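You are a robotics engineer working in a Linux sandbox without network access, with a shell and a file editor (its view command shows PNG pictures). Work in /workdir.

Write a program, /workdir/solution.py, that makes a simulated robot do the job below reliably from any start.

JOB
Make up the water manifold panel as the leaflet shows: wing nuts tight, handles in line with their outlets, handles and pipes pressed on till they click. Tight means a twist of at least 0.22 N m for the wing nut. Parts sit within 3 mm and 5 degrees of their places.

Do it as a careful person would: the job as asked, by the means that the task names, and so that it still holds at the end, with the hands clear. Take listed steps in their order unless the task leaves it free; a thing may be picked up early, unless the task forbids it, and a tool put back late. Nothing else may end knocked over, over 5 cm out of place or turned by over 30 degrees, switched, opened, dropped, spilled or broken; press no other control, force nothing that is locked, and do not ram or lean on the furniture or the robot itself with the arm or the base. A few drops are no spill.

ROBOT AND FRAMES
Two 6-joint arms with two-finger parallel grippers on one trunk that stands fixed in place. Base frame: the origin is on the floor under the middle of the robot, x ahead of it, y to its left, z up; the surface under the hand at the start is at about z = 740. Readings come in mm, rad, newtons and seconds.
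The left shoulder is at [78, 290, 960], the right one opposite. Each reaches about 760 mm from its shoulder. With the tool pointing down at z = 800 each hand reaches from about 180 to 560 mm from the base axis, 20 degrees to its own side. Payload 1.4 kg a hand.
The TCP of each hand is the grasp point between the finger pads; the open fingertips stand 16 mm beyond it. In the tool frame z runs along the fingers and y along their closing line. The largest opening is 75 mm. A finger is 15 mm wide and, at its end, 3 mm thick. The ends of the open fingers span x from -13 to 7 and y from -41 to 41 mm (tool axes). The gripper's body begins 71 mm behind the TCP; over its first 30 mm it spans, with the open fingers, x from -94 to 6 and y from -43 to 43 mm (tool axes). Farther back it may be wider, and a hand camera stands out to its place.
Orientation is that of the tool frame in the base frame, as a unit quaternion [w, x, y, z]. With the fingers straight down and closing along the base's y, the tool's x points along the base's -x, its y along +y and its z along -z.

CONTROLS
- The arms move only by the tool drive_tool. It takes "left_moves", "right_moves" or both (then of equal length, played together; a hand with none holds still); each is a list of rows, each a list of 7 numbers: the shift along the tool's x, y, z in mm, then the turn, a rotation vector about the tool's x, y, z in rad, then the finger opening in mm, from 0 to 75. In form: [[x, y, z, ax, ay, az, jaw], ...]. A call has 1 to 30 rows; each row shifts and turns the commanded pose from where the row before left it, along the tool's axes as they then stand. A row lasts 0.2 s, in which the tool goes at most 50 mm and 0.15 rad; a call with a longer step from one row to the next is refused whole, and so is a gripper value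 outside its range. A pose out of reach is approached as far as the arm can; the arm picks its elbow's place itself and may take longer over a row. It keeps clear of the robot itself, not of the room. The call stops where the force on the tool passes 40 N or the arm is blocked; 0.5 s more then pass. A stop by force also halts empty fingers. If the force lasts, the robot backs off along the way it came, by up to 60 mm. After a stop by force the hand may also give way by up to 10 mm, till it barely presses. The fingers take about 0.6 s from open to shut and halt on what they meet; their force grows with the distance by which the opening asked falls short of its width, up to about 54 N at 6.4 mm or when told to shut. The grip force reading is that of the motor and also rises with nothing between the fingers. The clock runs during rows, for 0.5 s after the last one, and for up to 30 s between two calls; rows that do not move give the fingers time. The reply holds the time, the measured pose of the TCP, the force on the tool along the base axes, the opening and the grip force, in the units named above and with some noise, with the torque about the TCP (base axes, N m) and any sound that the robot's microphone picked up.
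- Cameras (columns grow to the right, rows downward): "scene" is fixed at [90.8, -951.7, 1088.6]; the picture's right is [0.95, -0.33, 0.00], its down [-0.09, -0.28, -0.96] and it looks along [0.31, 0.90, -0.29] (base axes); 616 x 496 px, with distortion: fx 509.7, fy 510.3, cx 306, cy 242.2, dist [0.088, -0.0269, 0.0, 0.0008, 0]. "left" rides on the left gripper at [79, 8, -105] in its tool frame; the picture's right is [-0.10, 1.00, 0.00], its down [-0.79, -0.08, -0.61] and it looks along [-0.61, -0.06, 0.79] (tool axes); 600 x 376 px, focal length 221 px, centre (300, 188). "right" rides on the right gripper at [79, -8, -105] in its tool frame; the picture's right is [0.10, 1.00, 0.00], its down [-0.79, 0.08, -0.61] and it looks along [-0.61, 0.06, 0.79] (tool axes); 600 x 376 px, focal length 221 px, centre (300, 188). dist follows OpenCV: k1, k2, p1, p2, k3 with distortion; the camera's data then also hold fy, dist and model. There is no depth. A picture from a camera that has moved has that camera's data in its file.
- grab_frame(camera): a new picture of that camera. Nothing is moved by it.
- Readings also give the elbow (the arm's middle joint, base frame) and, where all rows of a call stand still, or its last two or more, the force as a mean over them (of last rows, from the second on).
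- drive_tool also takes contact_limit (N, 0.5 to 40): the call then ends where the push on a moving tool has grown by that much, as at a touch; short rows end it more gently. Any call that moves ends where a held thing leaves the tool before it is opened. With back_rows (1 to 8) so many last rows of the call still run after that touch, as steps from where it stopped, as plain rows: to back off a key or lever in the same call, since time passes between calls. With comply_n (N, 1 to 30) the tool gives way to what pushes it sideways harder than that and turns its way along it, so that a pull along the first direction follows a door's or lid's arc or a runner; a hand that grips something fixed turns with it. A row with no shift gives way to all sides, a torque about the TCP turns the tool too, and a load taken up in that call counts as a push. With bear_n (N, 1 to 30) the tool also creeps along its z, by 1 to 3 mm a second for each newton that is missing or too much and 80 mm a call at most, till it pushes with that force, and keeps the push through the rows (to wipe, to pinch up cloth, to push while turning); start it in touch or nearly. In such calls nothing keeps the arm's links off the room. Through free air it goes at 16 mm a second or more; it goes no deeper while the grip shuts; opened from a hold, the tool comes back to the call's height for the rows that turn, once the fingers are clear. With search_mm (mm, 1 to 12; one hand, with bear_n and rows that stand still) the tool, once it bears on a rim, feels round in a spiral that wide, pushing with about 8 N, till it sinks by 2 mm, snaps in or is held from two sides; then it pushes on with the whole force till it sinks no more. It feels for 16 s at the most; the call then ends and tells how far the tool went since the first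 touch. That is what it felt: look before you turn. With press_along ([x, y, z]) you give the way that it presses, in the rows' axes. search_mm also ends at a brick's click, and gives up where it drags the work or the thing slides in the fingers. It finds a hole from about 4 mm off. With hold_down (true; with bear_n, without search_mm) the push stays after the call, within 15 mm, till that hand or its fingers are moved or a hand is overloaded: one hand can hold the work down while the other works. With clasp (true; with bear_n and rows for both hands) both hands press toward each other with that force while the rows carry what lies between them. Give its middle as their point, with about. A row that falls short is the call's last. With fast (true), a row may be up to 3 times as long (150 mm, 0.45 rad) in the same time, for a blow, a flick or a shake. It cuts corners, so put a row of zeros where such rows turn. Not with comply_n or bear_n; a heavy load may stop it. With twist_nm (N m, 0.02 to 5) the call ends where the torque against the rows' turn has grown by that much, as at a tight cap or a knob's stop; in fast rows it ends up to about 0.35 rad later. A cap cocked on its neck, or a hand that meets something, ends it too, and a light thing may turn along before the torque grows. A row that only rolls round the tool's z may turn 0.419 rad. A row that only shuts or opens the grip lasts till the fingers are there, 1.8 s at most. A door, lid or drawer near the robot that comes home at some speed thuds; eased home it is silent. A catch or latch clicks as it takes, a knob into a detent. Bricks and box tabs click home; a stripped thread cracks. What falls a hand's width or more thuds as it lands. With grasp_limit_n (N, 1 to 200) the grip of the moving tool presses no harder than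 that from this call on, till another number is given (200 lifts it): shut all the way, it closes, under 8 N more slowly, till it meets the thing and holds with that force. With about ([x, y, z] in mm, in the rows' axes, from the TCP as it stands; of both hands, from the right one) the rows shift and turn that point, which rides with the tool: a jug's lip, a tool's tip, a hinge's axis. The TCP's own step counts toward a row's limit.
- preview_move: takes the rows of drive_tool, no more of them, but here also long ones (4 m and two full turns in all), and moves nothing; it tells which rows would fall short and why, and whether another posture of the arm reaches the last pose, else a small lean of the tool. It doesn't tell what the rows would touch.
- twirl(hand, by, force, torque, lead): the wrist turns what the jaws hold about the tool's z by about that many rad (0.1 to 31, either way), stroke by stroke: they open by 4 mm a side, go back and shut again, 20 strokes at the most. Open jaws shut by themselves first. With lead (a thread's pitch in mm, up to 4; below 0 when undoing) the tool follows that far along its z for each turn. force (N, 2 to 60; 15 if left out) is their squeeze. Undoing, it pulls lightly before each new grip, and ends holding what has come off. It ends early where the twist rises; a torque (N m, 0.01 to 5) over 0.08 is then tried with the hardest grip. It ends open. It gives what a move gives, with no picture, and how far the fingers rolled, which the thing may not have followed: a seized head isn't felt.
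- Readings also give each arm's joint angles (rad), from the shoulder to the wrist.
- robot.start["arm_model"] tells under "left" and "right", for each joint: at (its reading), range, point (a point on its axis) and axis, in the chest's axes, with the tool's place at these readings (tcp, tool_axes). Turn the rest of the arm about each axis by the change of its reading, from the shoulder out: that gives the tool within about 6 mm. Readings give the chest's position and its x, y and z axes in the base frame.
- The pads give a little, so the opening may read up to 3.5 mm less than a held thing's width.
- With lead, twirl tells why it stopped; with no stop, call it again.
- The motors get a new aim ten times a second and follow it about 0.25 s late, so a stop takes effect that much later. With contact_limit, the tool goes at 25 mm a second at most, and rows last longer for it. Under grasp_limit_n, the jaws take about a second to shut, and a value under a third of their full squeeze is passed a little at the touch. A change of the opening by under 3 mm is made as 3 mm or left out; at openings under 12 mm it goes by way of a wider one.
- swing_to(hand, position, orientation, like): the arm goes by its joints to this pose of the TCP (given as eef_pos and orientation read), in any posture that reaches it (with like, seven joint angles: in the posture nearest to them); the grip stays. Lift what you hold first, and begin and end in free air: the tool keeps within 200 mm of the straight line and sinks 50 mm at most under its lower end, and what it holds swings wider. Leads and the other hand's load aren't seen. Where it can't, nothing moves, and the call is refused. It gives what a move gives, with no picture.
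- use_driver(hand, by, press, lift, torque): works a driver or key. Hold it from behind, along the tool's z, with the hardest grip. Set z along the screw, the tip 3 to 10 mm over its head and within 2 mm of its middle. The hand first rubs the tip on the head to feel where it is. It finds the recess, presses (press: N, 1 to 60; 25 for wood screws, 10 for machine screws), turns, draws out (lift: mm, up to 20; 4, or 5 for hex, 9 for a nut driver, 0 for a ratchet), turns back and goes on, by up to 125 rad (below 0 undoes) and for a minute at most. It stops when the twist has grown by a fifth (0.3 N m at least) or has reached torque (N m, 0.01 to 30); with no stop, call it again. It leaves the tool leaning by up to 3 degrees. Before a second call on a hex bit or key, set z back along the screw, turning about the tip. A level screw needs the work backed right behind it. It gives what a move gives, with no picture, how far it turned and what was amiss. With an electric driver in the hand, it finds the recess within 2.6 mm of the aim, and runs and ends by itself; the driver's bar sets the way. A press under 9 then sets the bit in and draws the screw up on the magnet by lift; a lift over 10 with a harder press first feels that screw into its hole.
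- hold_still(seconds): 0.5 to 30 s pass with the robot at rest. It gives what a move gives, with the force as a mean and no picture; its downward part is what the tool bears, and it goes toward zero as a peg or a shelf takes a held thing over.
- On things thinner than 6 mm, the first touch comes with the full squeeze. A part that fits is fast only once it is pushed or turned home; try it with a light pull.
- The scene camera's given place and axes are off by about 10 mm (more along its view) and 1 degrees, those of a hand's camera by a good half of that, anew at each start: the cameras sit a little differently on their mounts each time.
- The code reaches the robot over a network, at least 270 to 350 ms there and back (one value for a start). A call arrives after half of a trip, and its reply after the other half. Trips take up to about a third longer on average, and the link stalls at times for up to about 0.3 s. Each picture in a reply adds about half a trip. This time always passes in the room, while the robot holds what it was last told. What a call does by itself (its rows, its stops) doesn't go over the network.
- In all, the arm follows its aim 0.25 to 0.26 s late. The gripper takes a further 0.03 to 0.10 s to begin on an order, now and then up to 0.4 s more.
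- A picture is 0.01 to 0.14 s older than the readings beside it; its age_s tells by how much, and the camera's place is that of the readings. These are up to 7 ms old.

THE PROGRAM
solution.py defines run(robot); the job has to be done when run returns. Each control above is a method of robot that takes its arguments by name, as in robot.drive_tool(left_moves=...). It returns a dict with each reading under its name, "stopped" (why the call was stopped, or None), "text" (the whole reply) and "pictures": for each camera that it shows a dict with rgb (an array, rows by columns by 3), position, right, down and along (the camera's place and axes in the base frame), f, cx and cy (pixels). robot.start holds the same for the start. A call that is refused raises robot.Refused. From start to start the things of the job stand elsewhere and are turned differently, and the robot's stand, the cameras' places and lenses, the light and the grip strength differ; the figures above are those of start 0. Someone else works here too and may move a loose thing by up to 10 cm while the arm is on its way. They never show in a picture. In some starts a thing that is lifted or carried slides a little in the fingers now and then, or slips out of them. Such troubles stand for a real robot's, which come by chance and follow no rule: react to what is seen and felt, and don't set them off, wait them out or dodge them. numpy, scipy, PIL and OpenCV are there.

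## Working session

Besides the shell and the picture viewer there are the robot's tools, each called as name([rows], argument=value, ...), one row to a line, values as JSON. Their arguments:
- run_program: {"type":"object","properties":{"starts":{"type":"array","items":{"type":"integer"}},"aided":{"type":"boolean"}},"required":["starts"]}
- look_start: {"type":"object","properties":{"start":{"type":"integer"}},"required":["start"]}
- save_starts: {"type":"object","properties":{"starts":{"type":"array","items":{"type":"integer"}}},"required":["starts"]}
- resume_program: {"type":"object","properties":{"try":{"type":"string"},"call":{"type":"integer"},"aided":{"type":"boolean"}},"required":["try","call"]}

Start 0 reads:
time: 0.0
left_eef_pos: [302.4, 144.9, 994.5]
left_orientation: [0.004, 0.004, 1.0, -0.001]
left_force: [-0.7, 0.0, -0.4]
left_ft_torque: [-0.03, 0.02, 0.01]
left_opening: 75.0
left_grasp_force: 0.1
left_joint angles: [0.499, 0.199, 0.0, 1.546, 1.388, 1.573, 0.49]
left_elbow: [124.1, 265.0, 1219.0]
right_eef_pos: [258.1, -462.0, 993.3]
right_orientation: [-0.004, 0.006, 1.0, -0.002]
right_force: [1.4, -1.2, 0.1]
right_ft_torque: [-0.01, 0.01, 0.02]
right_opening: 75.0
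right_grasp_force: 0.1
right_joint angles: [-0.586, 0.08, 0.0, 1.691, 1.377, 1.578, -0.576]
right_elbow: [94.1, -323.0, 1222.8]
chest position: [-0.1, -0.1, 960.0]
chest axes: [[1.0, -0.0002, 0.0], [0.0002, 1.0, 0.0], [0.0, 0.0, 1.0]]
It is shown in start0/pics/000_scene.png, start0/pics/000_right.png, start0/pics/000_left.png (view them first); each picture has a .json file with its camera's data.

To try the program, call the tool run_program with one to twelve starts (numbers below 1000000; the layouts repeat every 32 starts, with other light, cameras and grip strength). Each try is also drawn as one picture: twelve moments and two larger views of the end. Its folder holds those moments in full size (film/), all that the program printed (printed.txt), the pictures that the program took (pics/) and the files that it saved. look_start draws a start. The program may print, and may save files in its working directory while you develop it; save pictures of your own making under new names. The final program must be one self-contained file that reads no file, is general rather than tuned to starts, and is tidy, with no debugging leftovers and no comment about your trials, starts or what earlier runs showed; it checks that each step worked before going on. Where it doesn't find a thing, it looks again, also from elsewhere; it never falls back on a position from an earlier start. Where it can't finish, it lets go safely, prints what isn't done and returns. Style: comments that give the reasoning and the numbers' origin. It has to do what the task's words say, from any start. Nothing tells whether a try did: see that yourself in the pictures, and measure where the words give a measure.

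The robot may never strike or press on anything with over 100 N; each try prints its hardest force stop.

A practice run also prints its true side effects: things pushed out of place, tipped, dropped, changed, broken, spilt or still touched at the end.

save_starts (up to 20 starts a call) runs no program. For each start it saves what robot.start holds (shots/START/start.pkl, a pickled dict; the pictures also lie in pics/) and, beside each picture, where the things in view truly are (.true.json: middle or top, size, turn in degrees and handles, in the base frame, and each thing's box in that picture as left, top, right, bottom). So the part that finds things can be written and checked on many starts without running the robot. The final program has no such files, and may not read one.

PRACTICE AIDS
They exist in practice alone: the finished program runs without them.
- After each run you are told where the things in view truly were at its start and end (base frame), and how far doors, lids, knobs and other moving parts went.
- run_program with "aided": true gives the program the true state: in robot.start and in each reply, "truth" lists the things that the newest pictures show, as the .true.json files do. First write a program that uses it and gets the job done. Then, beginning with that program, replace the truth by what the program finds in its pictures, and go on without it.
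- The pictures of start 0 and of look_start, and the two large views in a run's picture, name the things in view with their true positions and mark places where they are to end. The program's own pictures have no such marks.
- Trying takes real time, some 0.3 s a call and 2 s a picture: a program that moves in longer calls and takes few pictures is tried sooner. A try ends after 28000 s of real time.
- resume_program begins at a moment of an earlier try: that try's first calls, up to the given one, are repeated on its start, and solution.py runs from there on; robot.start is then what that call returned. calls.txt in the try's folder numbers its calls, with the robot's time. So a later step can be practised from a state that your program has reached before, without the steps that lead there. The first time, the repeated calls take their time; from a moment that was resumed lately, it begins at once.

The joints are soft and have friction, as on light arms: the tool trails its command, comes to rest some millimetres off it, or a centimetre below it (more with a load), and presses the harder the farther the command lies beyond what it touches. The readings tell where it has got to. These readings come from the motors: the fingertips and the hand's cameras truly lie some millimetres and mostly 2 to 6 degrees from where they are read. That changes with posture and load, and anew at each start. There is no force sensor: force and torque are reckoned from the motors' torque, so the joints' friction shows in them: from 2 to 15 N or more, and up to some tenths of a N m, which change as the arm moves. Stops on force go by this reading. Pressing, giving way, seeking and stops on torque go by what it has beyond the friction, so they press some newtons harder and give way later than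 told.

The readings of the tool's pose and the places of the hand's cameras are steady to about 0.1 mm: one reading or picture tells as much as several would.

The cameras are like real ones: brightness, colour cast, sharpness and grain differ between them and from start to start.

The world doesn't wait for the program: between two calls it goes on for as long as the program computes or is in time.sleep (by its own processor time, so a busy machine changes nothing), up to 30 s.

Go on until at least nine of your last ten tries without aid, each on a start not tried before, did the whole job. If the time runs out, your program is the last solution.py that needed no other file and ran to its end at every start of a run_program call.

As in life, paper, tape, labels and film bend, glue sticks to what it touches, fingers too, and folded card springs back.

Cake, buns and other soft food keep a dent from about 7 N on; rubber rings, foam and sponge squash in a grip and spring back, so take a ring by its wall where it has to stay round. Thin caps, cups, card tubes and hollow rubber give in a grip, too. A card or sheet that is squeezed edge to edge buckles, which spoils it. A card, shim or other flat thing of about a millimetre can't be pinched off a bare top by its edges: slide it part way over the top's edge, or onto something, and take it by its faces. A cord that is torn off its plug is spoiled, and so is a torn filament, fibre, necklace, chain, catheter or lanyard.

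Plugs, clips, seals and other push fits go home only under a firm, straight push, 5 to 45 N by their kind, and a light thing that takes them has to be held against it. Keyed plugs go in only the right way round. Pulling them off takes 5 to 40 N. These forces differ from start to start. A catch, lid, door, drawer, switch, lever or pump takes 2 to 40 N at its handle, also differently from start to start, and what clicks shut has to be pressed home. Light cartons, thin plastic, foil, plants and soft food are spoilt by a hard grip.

```bash
cd /workdir; ls -laR . | head -50; cat start0/pics/*.json; nproc; free -g; python3 -c "import cv2, scipy, numpy; print(cv2.__version__, scipy.__version__, numpy.__version__)"; python3 --version
```

```text
.:
total 16
drwxr-xr-x  4 agent agent 4096 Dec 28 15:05 .
drwxr-xr-x 22 root  root  4096 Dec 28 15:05 ..
drwxr-xr-x  2 agent agent 4096 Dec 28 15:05 pics
drwxr-xr-x  3 agent agent 4096 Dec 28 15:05 start0

./pics:
total 8
drwxr-xr-x 2 agent agent 4096 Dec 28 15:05 .
drwxr-xr-x 4 agent agent 4096 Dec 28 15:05 ..

./start0:
total 12
drwxr-xr-x 3 agent agent 4096 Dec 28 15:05 .
drwxr-xr-x 4 agent agent 4096 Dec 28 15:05 ..
drwxr-xr-x 2 agent agent 4096 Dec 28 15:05 pics

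./start0/pics:
total 1208
drwxr-xr-x 2 agent agent   4096 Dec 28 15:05 .
drwxr-xr-x 3 agent agent   4096 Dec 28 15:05 ..
-rw-r--r-- 1 agent agent    197 Jan  1  1970 000_left.json
-rw-r--r-- 1 agent agent 332234 Jan  1  1970 000_left.png
-rw-r--r-- 1 agent agent    198 Jan  1  1970 000_right.json
-rw-r--r-- 1 agent agent 384069 Jan  1  1970 000_right.png
-rw-r--r-- 1 agent agent    268 Jan  1  1970 000_scene.json
-rw-r--r-- 1 agent agent 491532 Jan  1  1970 000_scene.png
{"position": [222.4, 154.4, 1098.4], "right": [0.1058, 0.9944, -0.001], "down": [0.7827, -0.0827, 0.6169], "along": [0.6133, -0.0661, -0.7871], "f": 220.9, "cx": 300.0, "cy": 188.0, "age_s": 0.018}{"position": [180.3, -468.4, 1100.0], "right": [-0.0865, 0.9963, -0.0016], "down": [0.7942, 0.0699, 0.6037], "along": [0.6015, 0.0509, -0.7972], "f": 220.9, "cx": 300.0, "cy": 188.0, "age_s": 0.034}{"position": [90.8, -951.7, 1088.6], "right": [0.9453, -0.3261, 0.0], "down": [-0.0949, -0.2751, -0.9567], "along": [0.312, 0.9044, -0.291], "f": 509.7, "cx": 306.0, "cy": 242.2, "fy": 510.3, "dist": [0.088, -0.0269, 0.0, 0.0008, 0], "model": "radial", "age_s": 0.041}2
               total        used        free      shared  buff/cache   available
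Mem:               3           0           3           0           0           3
Swap:              0           0           0
4.12.0 1.16.1 2.3.5
Python 3.13.15
```

View /workdir/start0/pics/000_scene.png

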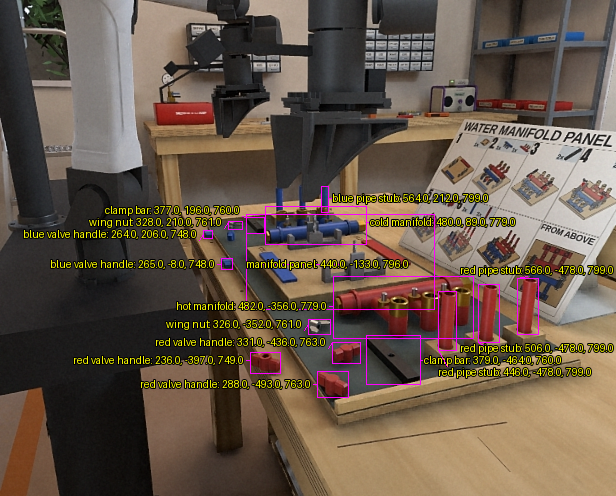

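View /workdir/start0/pics/000_right.png

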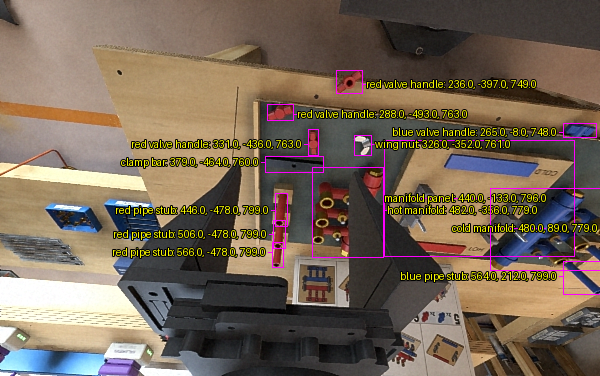

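View /workdir/start0/pics/000_left.png

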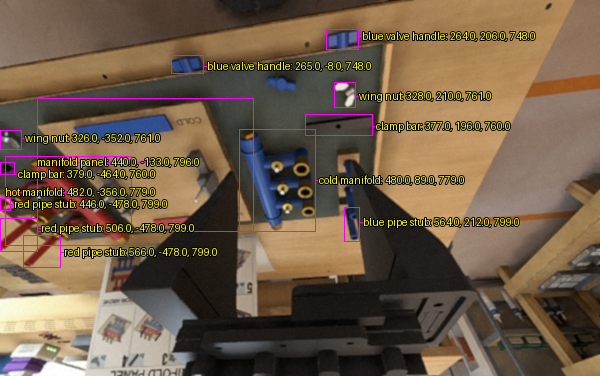

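save_starts(starts=[0,1,2,3,4,5,6,7,8,9,10,11,12,13,14,15])

```text
shots/0: start.pkl, pics/000_scene.true.json, pics/000_right.true.json, pics/000_left.true.json
shots/1: start.pkl, pics/000_scene.true.json, pics/000_right.true.json, pics/000_left.true.json
shots/2: start.pkl, pics/000_scene.true.json, pics/000_right.true.json, pics/000_left.true.json
shots/3: start.pkl, pics/000_scene.true.json, pics/000_right.true.json, pics/000_left.true.json
shots/4: start.pkl, pics/000_scene.true.json, pics/000_right.true.json, pics/000_left.true.json
shots/5: start.pkl, pics/000_scene.true.json, pics/000_right.true.json, pics/000_left.true.json
shots/6: start.pkl, pics/000_scene.true.json, pics/000_right.true.json, pics/000_left.true.json
shots/7: start.pkl, pics/000_scene.true.json, pics/000_right.true.json, pics/000_left.true.json
shots/8: start.pkl, pics/000_scene.true.json, pics/000_right.true.json, pics/000_left.true.json
shots/9: start.pkl, pics/000_scene.true.json, pics/000_right.true.json, pics/000_left.true.json
shots/10: start.pkl, pics/000_scene.true.json, pics/000_right.true.json, pics/000_left.true.json
shots/11: start.pkl, pics/000_scene.true.json, pics/000_right.true.json, pics/000_left.true.json
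shots/12: start.pkl, pics/000_scene.true.json, pics/000_right.true.json, pics/000_left.true.json
shots/13: start.pkl, pics/000_scene.true.json, pics/000_right.true.json, pics/000_left.true.json
start 14: the simulator could not run this start; take another
shots/15: start.pkl, pics/000_scene.true.json, pics/000_right.true.json, pics/000_left.true.json
```

```bash
cd /workdir; ls -R shots | head -40; cat shots/0/pics/*.true.json
```

```text
shots:
0
1
10
11
12
13
15
2
3
4
5
6
7
8
9

shots/0:
pics
start.pkl

shots/0/pics:
000_left.json
000_left.png
000_left.true.json
000_right.json
000_right.png
000_right.true.json
000_scene.json
000_scene.png
000_scene.true.json

shots/1:
pics
start.pkl

shots/1/pics:
000_left.json
000_left.png
000_left.true.json
{"time_s": 0.0, "things": [{"name": "manifold panel", "centre": [440.0, -133.0, 796.0], "size": [270.0, 260.0, 84.0], "yaw": -90.0, "tilt": 0, "foot_top_z": [754.0, 838.0], "box": [37, 98, 253, 231]}, {"name": "hot manifold", "centre": [482.0, -356.0, 779.0], "size": [232.0, 110.0, 51.0], "yaw": -180.0, "tilt": 0, "foot_top_z": [754.0, 805.0], "box": [5, 156, 131, 245]}, {"name": "clamp bar", "centre": [379.0, -464.0, 760.0], "size": [16.0, 104.0, 12.0], "yaw": 0.0, "tilt": 0, "foot_top_z": [754.0, 766.0], "box": [0, 162, 14, 174]}, {"name": "cold manifold", "centre": [480.0, 89.0, 779.0], "size": [232.0, 110.0, 51.0], "yaw": 0.0, "tilt": 0, "foot_top_z": [754.0, 805.0], "box": [239, 129, 315, 231]}, {"name": "clamp bar", "centre": [377.0, 196.0, 760.0], "size": [16.0, 104.0, 12.0], "yaw": 0.0, "tilt": 0, "foot_top_z": [754.0, 766.0], "box": [305, 114, 372, 135]}, {"name": "wing nut", "centre": [326.0, -352.0, 761.0], "size": [38.0, 15.0, 20.0], "yaw": 35.0, "tilt": 90, "foot_top_z": [754.0, 769.0], "box": [0, 130, 21, 149]}, {"name":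 "red valve handle", "centre": [288.0, -493.0, 763.0], "size": [16.0, 40.0, 18.0], "yaw": -154.0, "tilt": 0, "foot_top_z": [754.0, 772.0]}, {"name": "red pipe stub", "centre": [566.0, -478.0, 799.0], "size": [16.0, 16.0, 90.0], "yaw": -90.0, "tilt": 0, "foot_top_z": [754.0, 844.0], "box": [23, 235, 60, 267]}, {"name": "red valve handle", "centre": [236.0, -397.0, 749.0], "size": [16.0, 40.0, 18.0], "yaw": 44.0, "tilt": 180, "foot_top_z": [740.0, 758.0]}, {"name": "red pipe stub", "centre": [506.0, -478.0, 799.0], "size": [16.0, 16.0, 90.0], "yaw": -90.0, "tilt": 0, "foot_top_z": [754.0, 844.0], "box": [0, 218, 37, 251]}, {"name": "red valve handle", "centre": [331.0, -436.0, 763.0], "size": [16.0, 40.0, 18.0], "yaw": 102.0, "tilt": 0, "foot_top_z": [754.0, 772.0]}, {"name": "red pipe stub", "centre": [446.0, -478.0, 799.0], "size": [16.0, 16.0, 90.0], "yaw": -90.0, "tilt": 0, "foot_top_z": [754.0, 844.0], "box": [0, 198, 10, 210]}, {"name": "wing nut", "centre": [328.0, 210.0, 761.0], "size": [38.0, 15.0, 20.0], "yaw": 30.0, "tilt": 90, "foot_top_z": [754.0, 769.0], "box": [334, 82, 355, 107]}, {"name": "blue valve handle", "centre": [265.0, -8.0, 748.0], "size": [16.0, 40.0, 18.0], "yaw": 0.0, "tilt": 87, "foot_top_z": [739.0, 756.0], "box": [171, 55, 203, 73]}, {"name": "blue pipe stub", "centre": [564.0, 212.0, 799.0], "size": [16.0, 16.0, 90.0], "yaw": -90.0, "tilt": 0, "foot_top_z": [754.0, 844.0], "box": [344, 207, 359, 241]}, {"name": "blue valve handle", "centre": [264.0, 206.0, 748.0], "size": [16.0, 40.0, 18.0], "yaw": 44.0, "tilt": 88, "foot_top_z": [739.0, 757.0], "box": [326, 29, 358, 49]}]}{"time_s": 0.0, "things": [{"name": "manifold panel", "centre": [440.0, -133.0, 796.0], "size": [270.0, 260.0, 84.0], "yaw": -90.0, "tilt": 0, "foot_top_z": [754.0, 838.0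], "box": [384, 140, 574, 256]}, {"name": "hot manifold", "centre": [482.0, -356.0, 779.0], "size": [232.0, 110.0, 51.0], "yaw": -180.0, "tilt": 0, "foot_top_z": [754.0, 805.0], "box": [312, 167, 383, 257]}, {"name": "clamp bar", "centre": [379.0, -464.0, 760.0], "size": [16.0, 104.0, 12.0], "yaw": 0.0, "tilt": 0, "foot_top_z": [754.0, 766.0], "box": [265, 156, 323, 172]}, {"name": "cold manifold", "centre": [480.0, 89.0, 779.0], "size": [232.0, 110.0, 51.0], "yaw": 0.0, "tilt": 0, "foot_top_z": [754.0, 805.0], "box": [490, 188, 600, 270]}, {"name": "clamp bar", "centre": [377.0, 196.0, 760.0], "size": [16.0, 104.0, 12.0], "yaw": 0.0, "tilt": 0, "foot_top_z": [754.0, 766.0]}, {"name": "wing nut", "centre": [326.0, -352.0, 761.0], "size": [38.0, 15.0, 20.0], "yaw": 35.0, "tilt": 90, "foot_top_z": [754.0, 769.0], "box": [354, 135, 371, 155]}, {"name": "red valve handle", "centre": [288.0, -493.0, 763.0], "size": [16.0, 40.0, 18.0], "yaw": -154.0, "tilt": 0, "foot_top_z": [754.0, 772.0], "box": [267, 104, 293, 120]}, {"name": "red pipe stub", "centre": [566.0, -478.0, 799.0], "size": [16.0, 16.0, 90.0], "yaw": -90.0, "tilt": 0, "foot_top_z": [754.0, 844.0], "box": [272, 242, 283, 267]}, {"name": "red valve handle", "centre": [236.0, -397.0, 749.0], "size": [16.0, 40.0, 18.0], "yaw": 44.0, "tilt": 180, "foot_top_z": [740.0, 758.0], "box": [336, 70, 362, 93]}, {"name": "red pipe stub", "centre": [506.0, -478.0, 799.0], "size": [16.0, 16.0, 90.0], "yaw": -90.0, "tilt": 0, "foot_top_z": [754.0, 844.0], "box": [273, 220, 285, 248]}, {"name": "red valve handle", "centre": [331.0, -436.0, 763.0], "size": [16.0, 40.0, 18.0], "yaw": 102.0, "tilt": 0, "foot_top_z": [754.0, 772.0], "box": [308, 129, 318, 155]}, {"name": "red pipe stub", "centre": [446.0, -478.0, 799.0], "size": [16.0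, 16.0, 90.0], "yaw": -90.0, "tilt": 0, "foot_top_z": [754.0, 844.0], "box": [275, 193, 287, 226]}, {"name": "wing nut", "centre": [328.0, 210.0, 761.0], "size": [38.0, 15.0, 20.0], "yaw": 30.0, "tilt": 90, "foot_top_z": [754.0, 769.0]}, {"name": "blue valve handle", "centre": [265.0, -8.0, 748.0], "size": [16.0, 40.0, 18.0], "yaw": 0.0, "tilt": 87, "foot_top_z": [739.0, 756.0], "box": [563, 123, 596, 137]}, {"name": "blue pipe stub", "centre": [564.0, 212.0, 799.0], "size": [16.0, 16.0, 90.0], "yaw": -90.0, "tilt": 0, "foot_top_z": [754.0, 844.0], "box": [563, 261, 600, 294]}, {"name": "blue valve handle", "centre": [264.0, 206.0, 748.0], "size": [16.0, 40.0, 18.0], "yaw": 44.0, "tilt": 88, "foot_top_z": [739.0, 757.0]}]}{"time_s": 0.0, "things": [{"name": "manifold panel", "centre": [440.0, -133.0, 796.0], "size": [270.0, 260.0, 84.0], "yaw": -90.0, "tilt": 0, "foot_top_z": [754.0, 838.0], "box": [246, 214, 434, 309]}, {"name": "hot manifold", "centre": [482.0, -356.0, 779.0], "size": [232.0, 110.0, 51.0], "yaw": -180.0, "tilt": 0, "foot_top_z": [754.0, 805.0], "box": [333, 276, 473, 338]}, {"name": "clamp bar", "centre": [379.0, -464.0, 760.0], "size": [16.0, 104.0, 12.0], "yaw": 0.0, "tilt": 0, "foot_top_z": [754.0, 766.0], "box": [366, 335, 420, 384]}, {"name": "cold manifold", "centre": [480.0, 89.0, 779.0], "size": [232.0, 110.0, 51.0], "yaw": 0.0, "tilt": 0, "foot_top_z": [754.0, 805.0], "box": [265, 206, 366, 244]}, {"name": "clamp bar", "centre": [377.0, 196.0, 760.0], "size": [16.0, 104.0, 12.0], "yaw": 0.0, "tilt": 0, "foot_top_z": [754.0, 766.0], "box": [246, 217, 264, 233]}, {"name": "wing nut", "centre": [326.0, -352.0, 761.0], "size": [38.0, 15.0, 20.0], "yaw": 35.0, "tilt": 90, "foot_top_z": [754.0, 769.0], "box": [308, 319, 330, 334]}, {"name": "red valve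 handle", "centre": [288.0, -493.0, 763.0], "size": [16.0, 40.0, 18.0], "yaw": -154.0, "tilt": 0, "foot_top_z": [754.0, 772.0], "box": [317, 371, 348, 397]}, {"name": "red pipe stub", "centre": [566.0, -478.0, 799.0], "size": [16.0, 16.0, 90.0], "yaw": -90.0, "tilt": 0, "foot_top_z": [754.0, 844.0], "box": [517, 278, 538, 334]}, {"name": "red valve handle", "centre": [236.0, -397.0, 749.0], "size": [16.0, 40.0, 18.0], "yaw": 44.0, "tilt": 180, "foot_top_z": [740.0, 758.0], "box": [250, 352, 280, 373]}, {"name": "red pipe stub", "centre": [506.0, -478.0, 799.0], "size": [16.0, 16.0, 90.0], "yaw": -90.0, "tilt": 0, "foot_top_z": [754.0, 844.0], "box": [478, 284, 499, 342]}, {"name": "red valve handle", "centre": [331.0, -436.0, 763.0], "size": [16.0, 40.0, 18.0], "yaw": 102.0, "tilt": 0, "foot_top_z": [754.0, 772.0], "box": [332, 342, 360, 363]}, {"name": "red pipe stub", "centre": [446.0, -478.0, 799.0], "size": [16.0, 16.0, 90.0], "yaw": -90.0, "tilt": 0, "foot_top_z": [754.0, 844.0], "box": [438, 291, 456, 350]}, {"name": "wing nut", "centre": [328.0, 210.0, 761.0], "size": [38.0, 15.0, 20.0], "yaw": 30.0, "tilt": 90, "foot_top_z": [754.0, 769.0], "box": [228, 221, 242, 229]}, {"name": "blue valve handle", "centre": [265.0, -8.0, 748.0], "size": [16.0, 40.0, 18.0], "yaw": 0.0, "tilt": 87, "foot_top_z": [739.0, 756.0], "box": [221, 258, 232, 269]}, {"name": "blue pipe stub", "centre": [564.0, 212.0, 799.0], "size": [16.0, 16.0, 90.0], "yaw": -90.0, "tilt": 0, "foot_top_z": [754.0, 844.0], "box": [321, 186, 328, 212]}, {"name": "blue valve handle", "centre": [264.0, 206.0, 748.0], "size": [16.0, 40.0, 18.0], "yaw": 44.0, "tilt": 88, "foot_top_z": [739.0, 757.0], "box": [203, 230, 212, 238]}]}
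```

```bash
cd /workdir; mkdir -p tools view; cat > tools/ls_truth.py <<'E'
import json,sys,glob
for s in sys.argv[1:]:
    seen={}
    for f in glob.glob(f'shots/{s}/pics/*.true.json'):
        for t in json.load(open(f))['things']:
            seen[(t['name'],tuple(t['centre']))]=t
    print('== start',s)
    for k in sorted(seen):
        t=seen[k]; print('  %-20s'%t['name'],t['centre'],t['size'],t['yaw'],t['tilt'],t['foot_top_z'], {a:b for a,b in t.items() if a not in('name','centre','size','yaw','tilt','foot_top_z','box')} or '')
E
python3 tools/ls_truth.py 1 2 3 4
python3 - <<'E'
import pickle,cv2
d=pickle.load(open('shots/0/start.pkl','rb'))
for k,v in d.items():
    if k!='pictures': print(k,v)
for c,p in d['pictures'].items(): print(c,{k:v for k,v in p.items() if k!='rgb'})
im=cv2.imread('shots/0/pics/000_scene.png')
cv2.imwrite('view/a.png',cv2.resize(im[100:440,190:616],None,fx=3.5,fy=3.5,interpolation=cv2.INTER_CUBIC))
E
```

```text
== start 1
  blue pipe stub       [620.0, 117.0, 799.0] [16.0, 16.0, 90.0] -89.0 0 [754.0, 844.0] 
  blue valve handle    [323.0, -62.0, 748.0] [16.0, 40.0, 18.0] 23.0 88 [739.0, 757.0] 
  blue valve handle    [368.0, 4.0, 763.0] [16.0, 40.0, 18.0] -89.0 0 [754.0, 772.0] 
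  clamp bar            [433.0, 100.0, 760.0] [16.0, 104.0, 12.0] 1.0 0 [754.0, 766.0] 
  clamp bar            [533.0, -544.0, 760.0] [16.0, 104.0, 12.0] -89.0 0 [754.0, 766.0] 
  cold manifold        [537.0, -6.0, 779.0] [232.0, 110.0, 51.0] 1.0 0 [754.0, 805.0] 
  hot manifold         [544.0, -452.0, 779.0] [232.0, 110.0, 51.0] -179.0 0 [754.0, 805.0] 
  manifold panel       [499.0, -229.0, 796.0] [270.0, 260.0, 84.0] -89.0 0 [754.0, 838.0] 
  red pipe stub        [509.0, -574.0, 799.0] [16.0, 16.0, 90.0] -89.0 0 [754.0, 844.0] 
  red pipe stub        [569.0, -573.0, 799.0] [16.0, 16.0, 90.0] -89.0 0 [754.0, 844.0] 
  red pipe stub        [629.0, -573.0, 799.0] [16.0, 16.0, 90.0] -89.0 0 [754.0, 844.0] 
  red valve handle     [318.0, -339.0, 748.0] [16.0, 40.0, 18.0] 156.0 87 [739.0, 756.0] 
  red valve handle     [355.0, -420.0, 763.0] [16.0, 40.0, 18.0] 156.0 0 [754.0, 772.0] 
  red valve handle     [397.0, -493.0, 763.0] [16.0, 40.0, 18.0] -163.0 0 [754.0, 772.0] 
  wing nut             [370.0, 124.0, 764.0] [38.0, 15.0, 20.0] -89.0 0 [754.0, 774.0] 
  wing nut             [441.0, -555.0, 761.0] [38.0, 15.0, 20.0] -127.0 90 [754.0, 769.0] 
== start 2
  blue pipe stub       [508.0, 88.0, 799.0] [16.0, 16.0, 90.0] -91.0 0 [754.0, 844.0] 
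  blue valve handle    [254.0, -19.0, 763.0] [16.0, 40.0, 18.0] -91.0 0 [754.0, 772.0] 
  blue valve handle    [262.0, -79.0, 763.0] [16.0, 40.0, 18.0] 100.0 0 [754.0, 772.0] 
  clamp bar            [321.0, 75.0, 760.0] [16.0, 104.0, 12.0] -1.0 0 [754.0, 766.0] 
  clamp bar            [501.0, -437.0, 760.0] [16.0, 104.0, 12.0] -95.0 0 [754.0, 766.0] 
  cold manifold        [423.0, -34.0, 779.0] [232.0, 110.0, 51.0] -1.0 0 [754.0, 805.0] 
  hot manifold         [464.0, -526.0, 779.0] [232.0, 110.0, 51.0] 0.0 3 [748.0, 811.0] 
  manifold panel       [379.0, -256.0, 796.0] [270.0, 260.0, 84.0] -91.0 0 [754.0, 838.0] 
  red pipe stub        [380.0, -601.0, 799.0] [16.0, 16.0, 90.0] -91.0 0 [754.0, 844.0] 
  red pipe stub        [440.0, -602.0, 799.0] [16.0, 16.0, 90.0] -91.0 0 [754.0, 844.0] 
  red pipe stub        [500.0, -602.0, 799.0] [16.0, 16.0, 90.0] -91.0 0 [754.0, 844.0] 
  red valve handle     [218.0, -224.0, 763.0] [16.0, 40.0, 18.0] 19.0 0 [754.0, 772.0] 
  red valve handle     [313.0, -491.0, 763.0] [16.0, 40.0, 18.0] 18.0 0 [754.0, 772.0] 
  red valve handle     [336.0, -425.0, 763.0] [16.0, 40.0, 18.0] 127.0 0 [754.0, 772.0] 
  wing nut             [218.0, -296.0, 761.0] [38.0, 15.0, 20.0] -60.0 90 [754.0, 769.0] 
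  wing nut             [267.0, 113.0, 761.0] [38.0, 15.0, 20.0] 58.0 90 [754.0, 769.0] 
== start 3
  blue pipe stub       [519.0, 105.0, 799.0] [16.0, 16.0, 90.0] -90.0 0 [754.0, 844.0] 
  blue valve handle    [232.0, -264.0, 763.0] [16.0, 40.0, 18.0] 41.0 0 [754.0, 772.0] 
  blue valve handle    [282.0, 5.0, 763.0] [16.0, 40.0, 18.0] -162.0 0 [754.0, 772.0] 
  clamp bar            [331.0, -570.0, 760.0] [16.0, 104.0, 12.0] 0.0 0 [754.0, 766.0] 
  clamp bar            [332.0, 90.0, 760.0] [16.0, 104.0, 12.0] 0.0 0 [754.0, 766.0] 
  cold manifold        [434.0, -18.0, 779.0] [232.0, 110.0, 51.0] 0.0 0 [754.0, 805.0] 
  hot manifold         [434.0, -463.0, 779.0] [232.0, 110.0, 51.0] 180.0 0 [754.0, 805.0] 
  manifold panel       [393.0, -240.0, 796.0] [270.0, 260.0, 84.0] -90.0 0 [754.0, 838.0] 
  red pipe stub        [398.0, -585.0, 799.0] [16.0, 16.0, 90.0] -90.0 0 [754.0, 844.0] 
  red pipe stub        [458.0, -585.0, 799.0] [16.0, 16.0, 90.0] -90.0 0 [754.0, 844.0] 
  red pipe stub        [518.0, -585.0, 799.0] [16.0, 16.0, 90.0] -90.0 0 [754.0, 844.0] 
  red valve handle     [274.0, -543.0, 763.0] [16.0, 40.0, 18.0] 109.0 0 [754.0, 772.0] 
  red valve handle     [283.0, -450.0, 763.0] [16.0, 40.0, 18.0] 157.0 0 [754.0, 772.0] 
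  red valve handle     [308.0, -649.0, 749.0] [16.0, 40.0, 18.0] 101.0 0 [740.0, 758.0] 
  wing nut             [266.0, 123.0, 761.0] [38.0, 15.0, 20.0] -127.0 90 [754.0, 769.0] 
  wing nut             [449.0, -549.0, 761.0] [38.0, 15.0, 20.0] -22.0 90 [754.0, 769.0] 
== start 4
  blue pipe stub       [603.0, 221.0, 799.0] [16.0, 16.0, 90.0] -89.0 0 [754.0, 844.0] 
  blue valve handle    [321.0, -175.0, 763.0] [16.0, 40.0, 18.0] -85.0 0 [754.0, 772.0] 
  blue valve handle    [329.0, -41.0, 763.0] [16.0, 40.0, 18.0] -7.0 0 [754.0, 772.0] 
  clamp bar            [416.0, 202.0, 760.0] [16.0, 104.0, 12.0] 1.0 0 [754.0, 766.0] 
  clamp bar            [429.0, -458.0, 760.0] [16.0, 104.0, 12.0] 1.0 0 [754.0, 766.0] 
  cold manifold        [521.0, 97.0, 779.0] [232.0, 110.0, 51.0] 1.0 0 [754.0, 805.0] 
  hot manifold         [530.0, -348.0, 779.0] [232.0, 110.0, 51.0] -179.0 0 [754.0, 805.0] 
  manifold panel       [484.0, -126.0, 796.0] [270.0, 260.0, 84.0] -89.0 0 [754.0, 838.0] 
  red pipe stub        [496.0, -471.0, 799.0] [16.0, 16.0, 90.0] -89.0 0 [754.0, 844.0] 
  red pipe stub        [556.0, -470.0, 799.0] [16.0, 16.0, 90.0] -89.0 0 [754.0, 844.0] 
  red pipe stub        [616.0, -469.0, 799.0] [16.0, 16.0, 90.0] -89.0 0 [754.0, 844.0] 
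  red valve handle     [326.0, -424.0, 763.0] [16.0, 40.0, 18.0] 134.0 0 [754.0, 772.0] 
  red valve handle     [361.0, -364.0, 763.0] [16.0, 40.0, 18.0] -89.0 0 [754.0, 772.0] 
  red valve handle     [661.0, -144.0, 754.0] [16.0, 40.0, 18.0] -119.0 28 [737.0, 772.0] 
  wing nut             [353.0, 226.0, 764.0] [38.0, 15.0, 20.0] -89.0 0 [754.0, 774.0] 
  wing nut             [492.0, -508.0, 764.0] [38.0, 15.0, 20.0] -163.0 0 [754.0, 774.0] 
stopped None
text time: 0.0
left_eef_pos: [302.4, 144.9, 994.5]
left_orientation: [0.004, 0.004, 1.0, -0.001]
left_force: [-0.7, 0.0, -0.4]
left_ft_torque: [-0.03, 0.02, 0.01]
left_opening: 75.0
left_grasp_force: 0.1
left_joint angles: [0.499, 0.199, 0.0, 1.546, 1.388, 1.573, 0.49]
left_elbow: [124.1, 265.0, 1219.0]
right_eef_pos: [258.1, -462.0, 993.3]
right_orientation: [-0.004, 0.006, 1.0, -0.002]
right_force: [1.4, -1.2, 0.1]
right_ft_torque: [-0.01, 0.01, 0.02]
right_opening: 75.0
right_grasp_force: 0.1
right_joint angles: [-0.586, 0.08, 0.0, 1.691, 1.377, 1.578, -0.576]
right_elbow: [94.1, -323.0, 1222.8]
chest position: [-0.1, -0.1, 960.0]
chest axes: [[1.0, -0.0002, 0.0], [0.0002, 1.0, 0.0], [0.0, 0.0, 1.0]]
time 0.0
left_eef_pos [302.4, 144.9, 994.5]
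left_orientation [0.004, 0.004, 1.0, -0.001]
left_force [-0.7, 0.0, -0.4]
left_ft_torque [-0.03, 0.02, 0.01]
left_opening 75.0
left_grasp_force 0.1
left_joint angles [0.499, 0.199, 0.0, 1.546, 1.388, 1.573, 0.49]
left_elbow [124.1, 265.0, 1219.0]
right_eef_pos [258.1, -462.0, 993.3]
right_orientation [-0.004, 0.006, 1.0, -0.002]
right_force [1.4, -1.2, 0.1]
right_ft_torque [-0.01, 0.01, 0.02]
right_opening 75.0
right_grasp_force 0.1
right_joint angles [-0.586, 0.08, 0.0, 1.691, 1.377, 1.578, -0.576]
right_elbow [94.1, -323.0, 1222.8]
chest position [-0.1, -0.1, 960.0]
chest axes [[1.0, -0.0002, 0.0], [0.0002, 1.0, 0.0], [0.0, 0.0, 1.0]]
arm_model {'left': {'at': [0.49882, 0.19984, 0.0, 1.54689, 1.38789, 1.57254, 0.48991], 'range': [[-2.58309, 3.01942], [-1.53589, 2.05949], [0.0, 0.0], [0.03491, 3.05433], [-1.53589, 1.53589], [0.03491, 3.10669], [-2.05949, 2.05949]], 'point': [[60.0, 300.0, -40.9], [77.6, 290.4, 0.0], [77.6, 290.4, 0.0], [123.6, 265.3, 258.7], [344.6, 144.9, 274.9], [379.8, 125.8, 201.2], [345.3, 144.6, 165.7]], 'axis': [[0.0, 0.0, -1.0], [0.4784, 0.8782, 0.0], [0.0, 0.0, 0.0], [0.4784, 0.8782, 0.0], [0.4784, 0.8782, 0.0], [0.8781, -0.4784, 0.007], [-0.007, 0.0019, 1.0]], 'slides': [False, False, False, False, False, False, False], 'tcp': [302.2, 144.8, 34.3], 'tool_axes': [[-0.9999, 0.0089, -0.007], [0.0089, 1.0, -0.0018], [0.007, -0.0019, -1.0]]}, 'right': {'at': [-0.58713, 0.08029, 0.0, 1.69053, 1.37706, 1.57848, -0.57561], 'range': [[-2.58309, 3.01942], [-1.53589, 2.05949], [0.0, 0.0], [0.03491, 3.05433], [-1.53589, 1.53589], [0.03491, 3.10669], [-2.05949, 2.05949]], 'point': [[60.0, -300.0, -40.9], [76.7, -311.1, 0.0], [76.7, -311.1, 0.0], [94.3, -322.8, 263.1], [304.1, -462.4, 273.3], [336.6, -484.1, 199.0], [303.4, -462.3, 164.0]], 'axis': [[0.0, 0.0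, 1.0], [0.554, 0.8325, 0.0], [0.0, 0.0, 0.0], [0.554, 0.8325, 0.0], [0.554, 0.8325, 0.0], [-0.8325, 0.5539, 0.0062], [-0.0094, -0.003, -1.0]], 'slides': [False, False, False, False, False, False, False], 'tcp': [258.2, -462.2, 33.4], 'tool_axes': [[-0.9999, 0.0115, 0.0094], [0.0115, 0.9999, -0.0031], [-0.0094, -0.003, -1.0]]}}
scene {'position': array([  90.8, -951.7, 1088.6]), 'right': array([ 0.9453, -0.3261,  0.    ]), 'down': array([-0.0949, -0.2751, -0.9567]), 'along': array([ 0.312 ,  0.9044, -0.291 ]), 'f': 509.7, 'cx': 306.0, 'cy': 242.2, 'fy': 510.3, 'dist': array([ 0.088 , -0.0269,  0.    ,  0.0008,  0.    ]), 'model': 'radial', 'age_s': 0.041}
right {'position': array([ 180.3, -468.4, 1100. ]), 'right': array([-0.0865,  0.9963, -0.0016]), 'down': array([0.7942, 0.0699, 0.6037]), 'along': array([ 0.6015,  0.0509, -0.7972]), 'f': 220.9, 'cx': 300.0, 'cy': 188.0, 'age_s': 0.034}
left {'position': array([ 222.4,  154.4, 1098.4]), 'right': array([ 0.1058,  0.9944, -0.001 ]), 'down': array([ 0.7827, -0.0827,  0.6169]), 'along': array([ 0.6133, -0.0661, -0.7871]), 'f': 220.9, 'cx': 300.0, 'cy': 188.0, 'age_s': 0.018}
```

View /workdir/view/a.png

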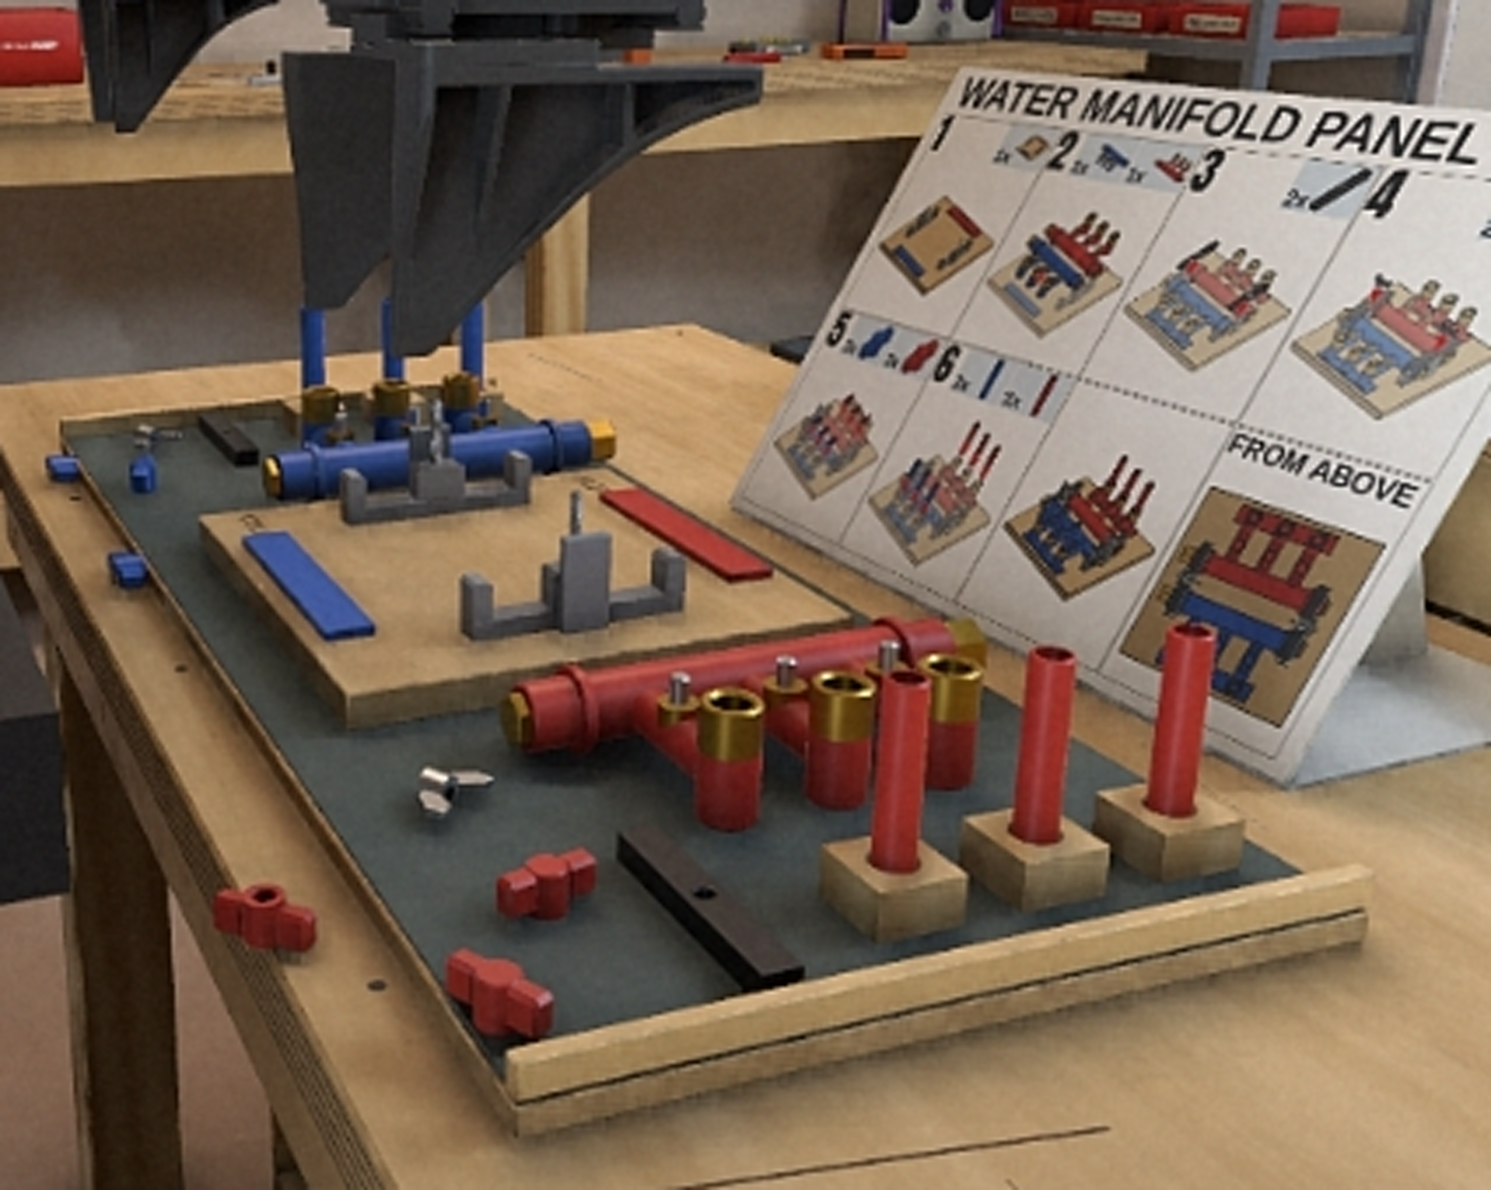

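```bash
cd /workdir; python3 - <<'E'
import cv2,numpy as np
ims=[cv2.imread(f'shots/{s}/pics/000_scene.png') for s in [1,2,3,4,5,6,7,8,9]]
print([i.shape for i in ims])
ims=[cv2.resize(i,(616,496)) for i in ims]
cv2.imwrite('view/a.png',np.vstack([np.hstack(ims[i*3:i*3+3]) for i in range(3)]))
E
```

```text
[(496, 616, 3), (496, 616, 3), (496, 616, 3), (496, 616, 3), (496, 616, 3), (496, 616, 3), (496, 616, 3), (496, 616, 3), (496, 616, 3)]
```

View /workdir/view/a.png

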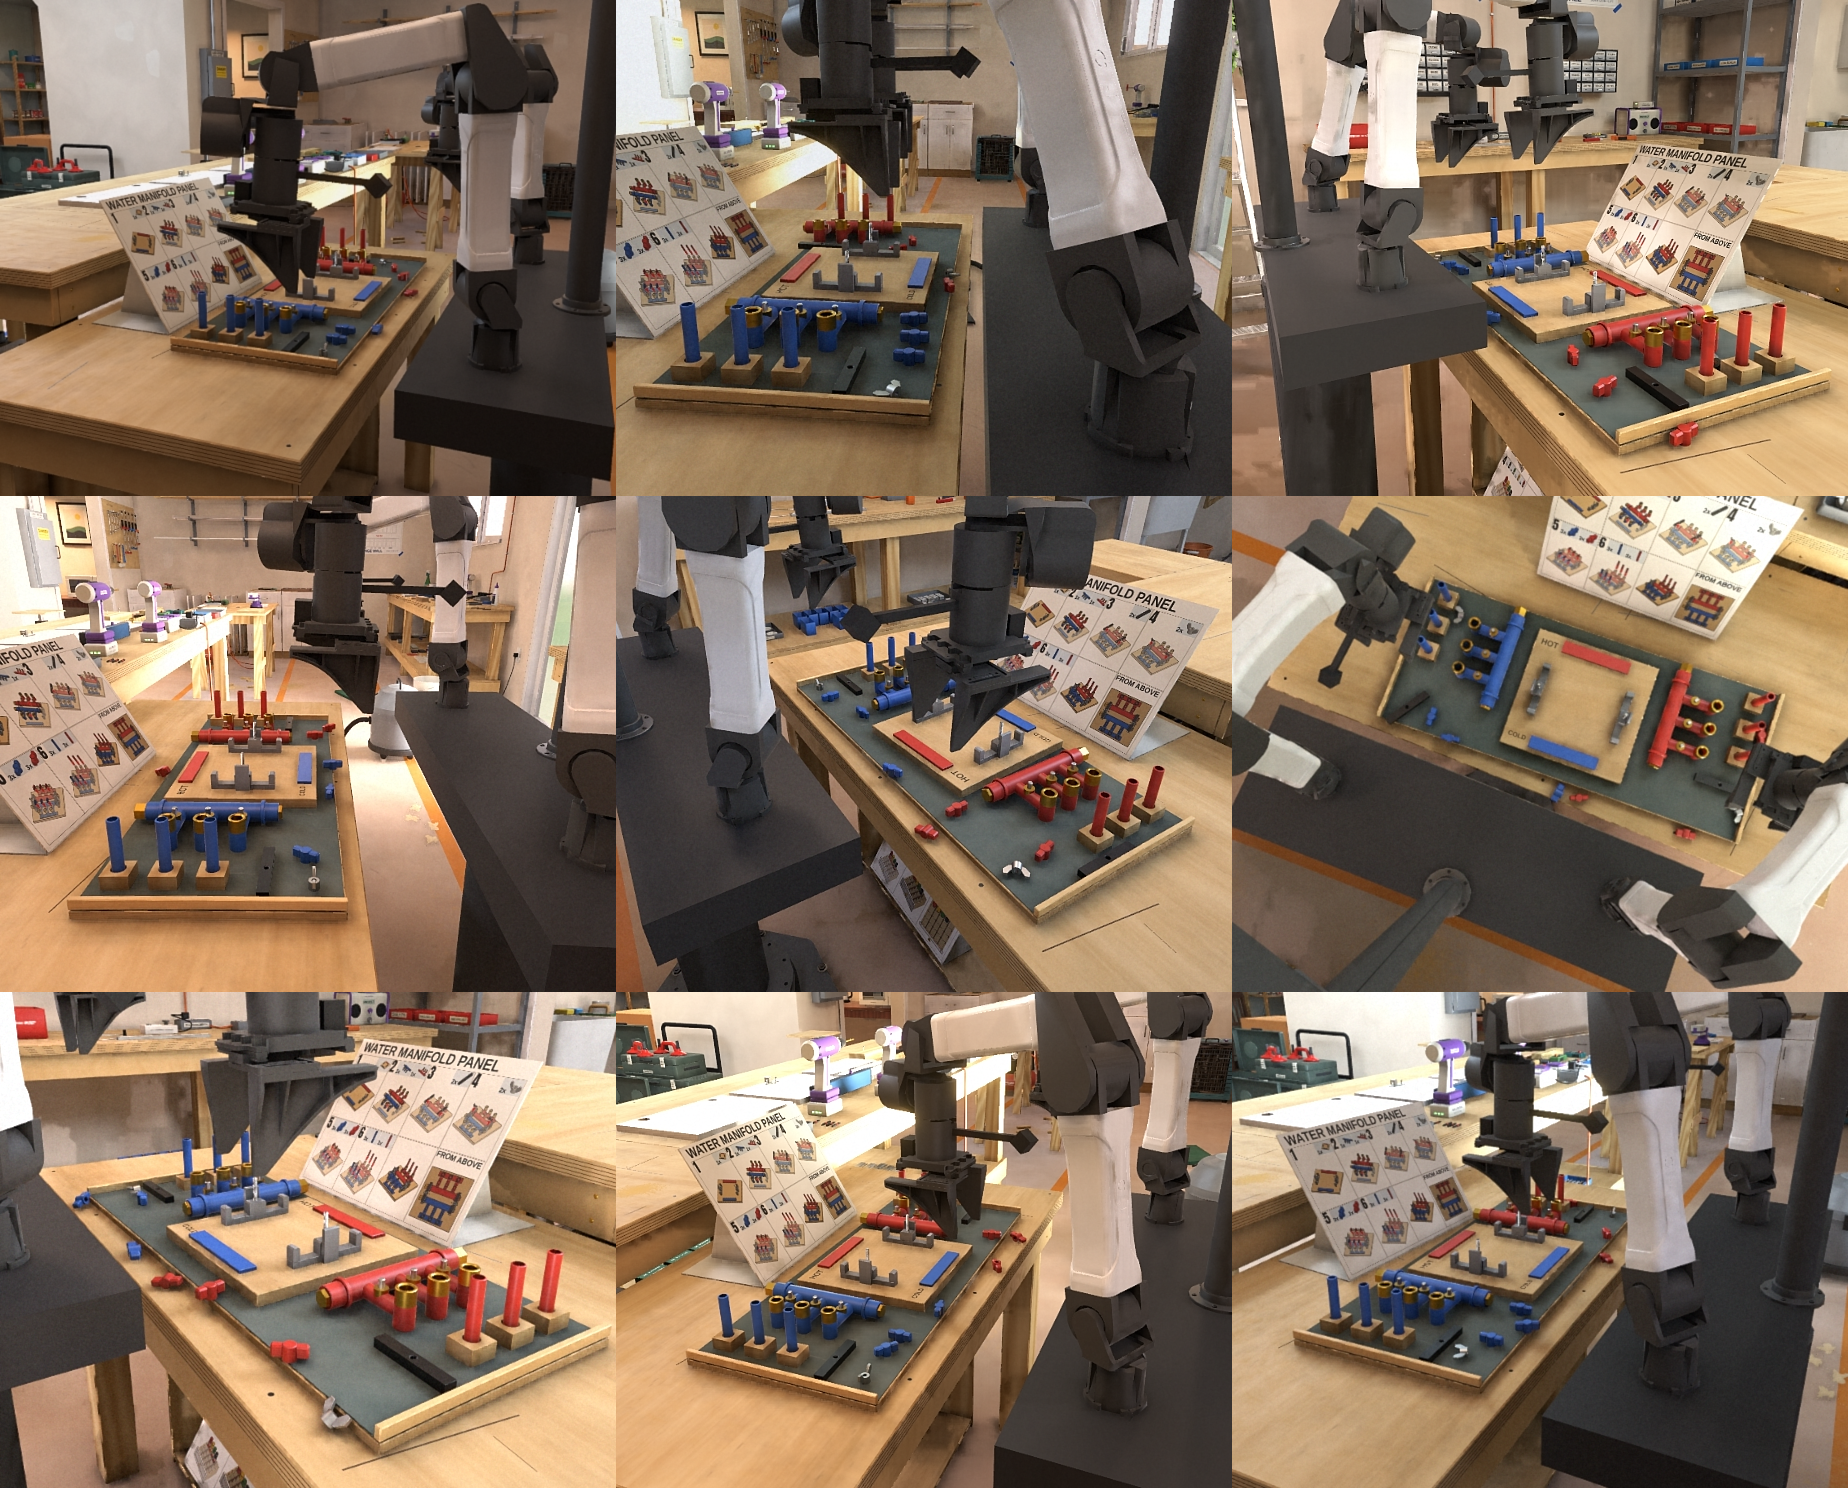

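save_starts(starts=[16,17,18,19,20,21,22,23,24,25,26,27,28,29,30,31])

```text
shots/16: start.pkl, pics/000_scene.true.json, pics/000_right.true.json, pics/000_left.true.json
shots/17: start.pkl, pics/000_scene.true.json, pics/000_right.true.json, pics/000_left.true.json
shots/18: start.pkl, pics/000_scene.true.json, pics/000_right.true.json, pics/000_left.true.json
shots/19: start.pkl, pics/000_scene.true.json, pics/000_right.true.json, pics/000_left.true.json
shots/20: start.pkl, pics/000_scene.true.json, pics/000_right.true.json, pics/000_left.true.json
shots/21: start.pkl, pics/000_scene.true.json, pics/000_right.true.json, pics/000_left.true.json
shots/22: start.pkl, pics/000_scene.true.json, pics/000_right.true.json, pics/000_left.true.json
shots/23: start.pkl, pics/000_scene.true.json, pics/000_right.true.json, pics/000_left.true.json
shots/24: start.pkl, pics/000_scene.true.json, pics/000_right.true.json, pics/000_left.true.json
shots/25: start.pkl, pics/000_scene.true.json, pics/000_right.true.json, pics/000_left.true.json
shots/26: start.pkl, pics/000_scene.true.json, pics/000_right.true.json, pics/000_left.true.json
shots/27: start.pkl, pics/000_scene.true.json, pics/000_right.true.json, pics/000_left.true.json
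shots/28: start.pkl, pics/000_scene.true.json, pics/000_right.true.json, pics/000_left.true.json
shots/29: start.pkl, pics/000_scene.true.json, pics/000_right.true.json, pics/000_left.true.json
shots/30: start.pkl, pics/000_scene.true.json, pics/000_right.true.json, pics/000_left.true.json
shots/31: start.pkl, pics/000_scene.true.json, pics/000_right.true.json, pics/000_left.true.json
```

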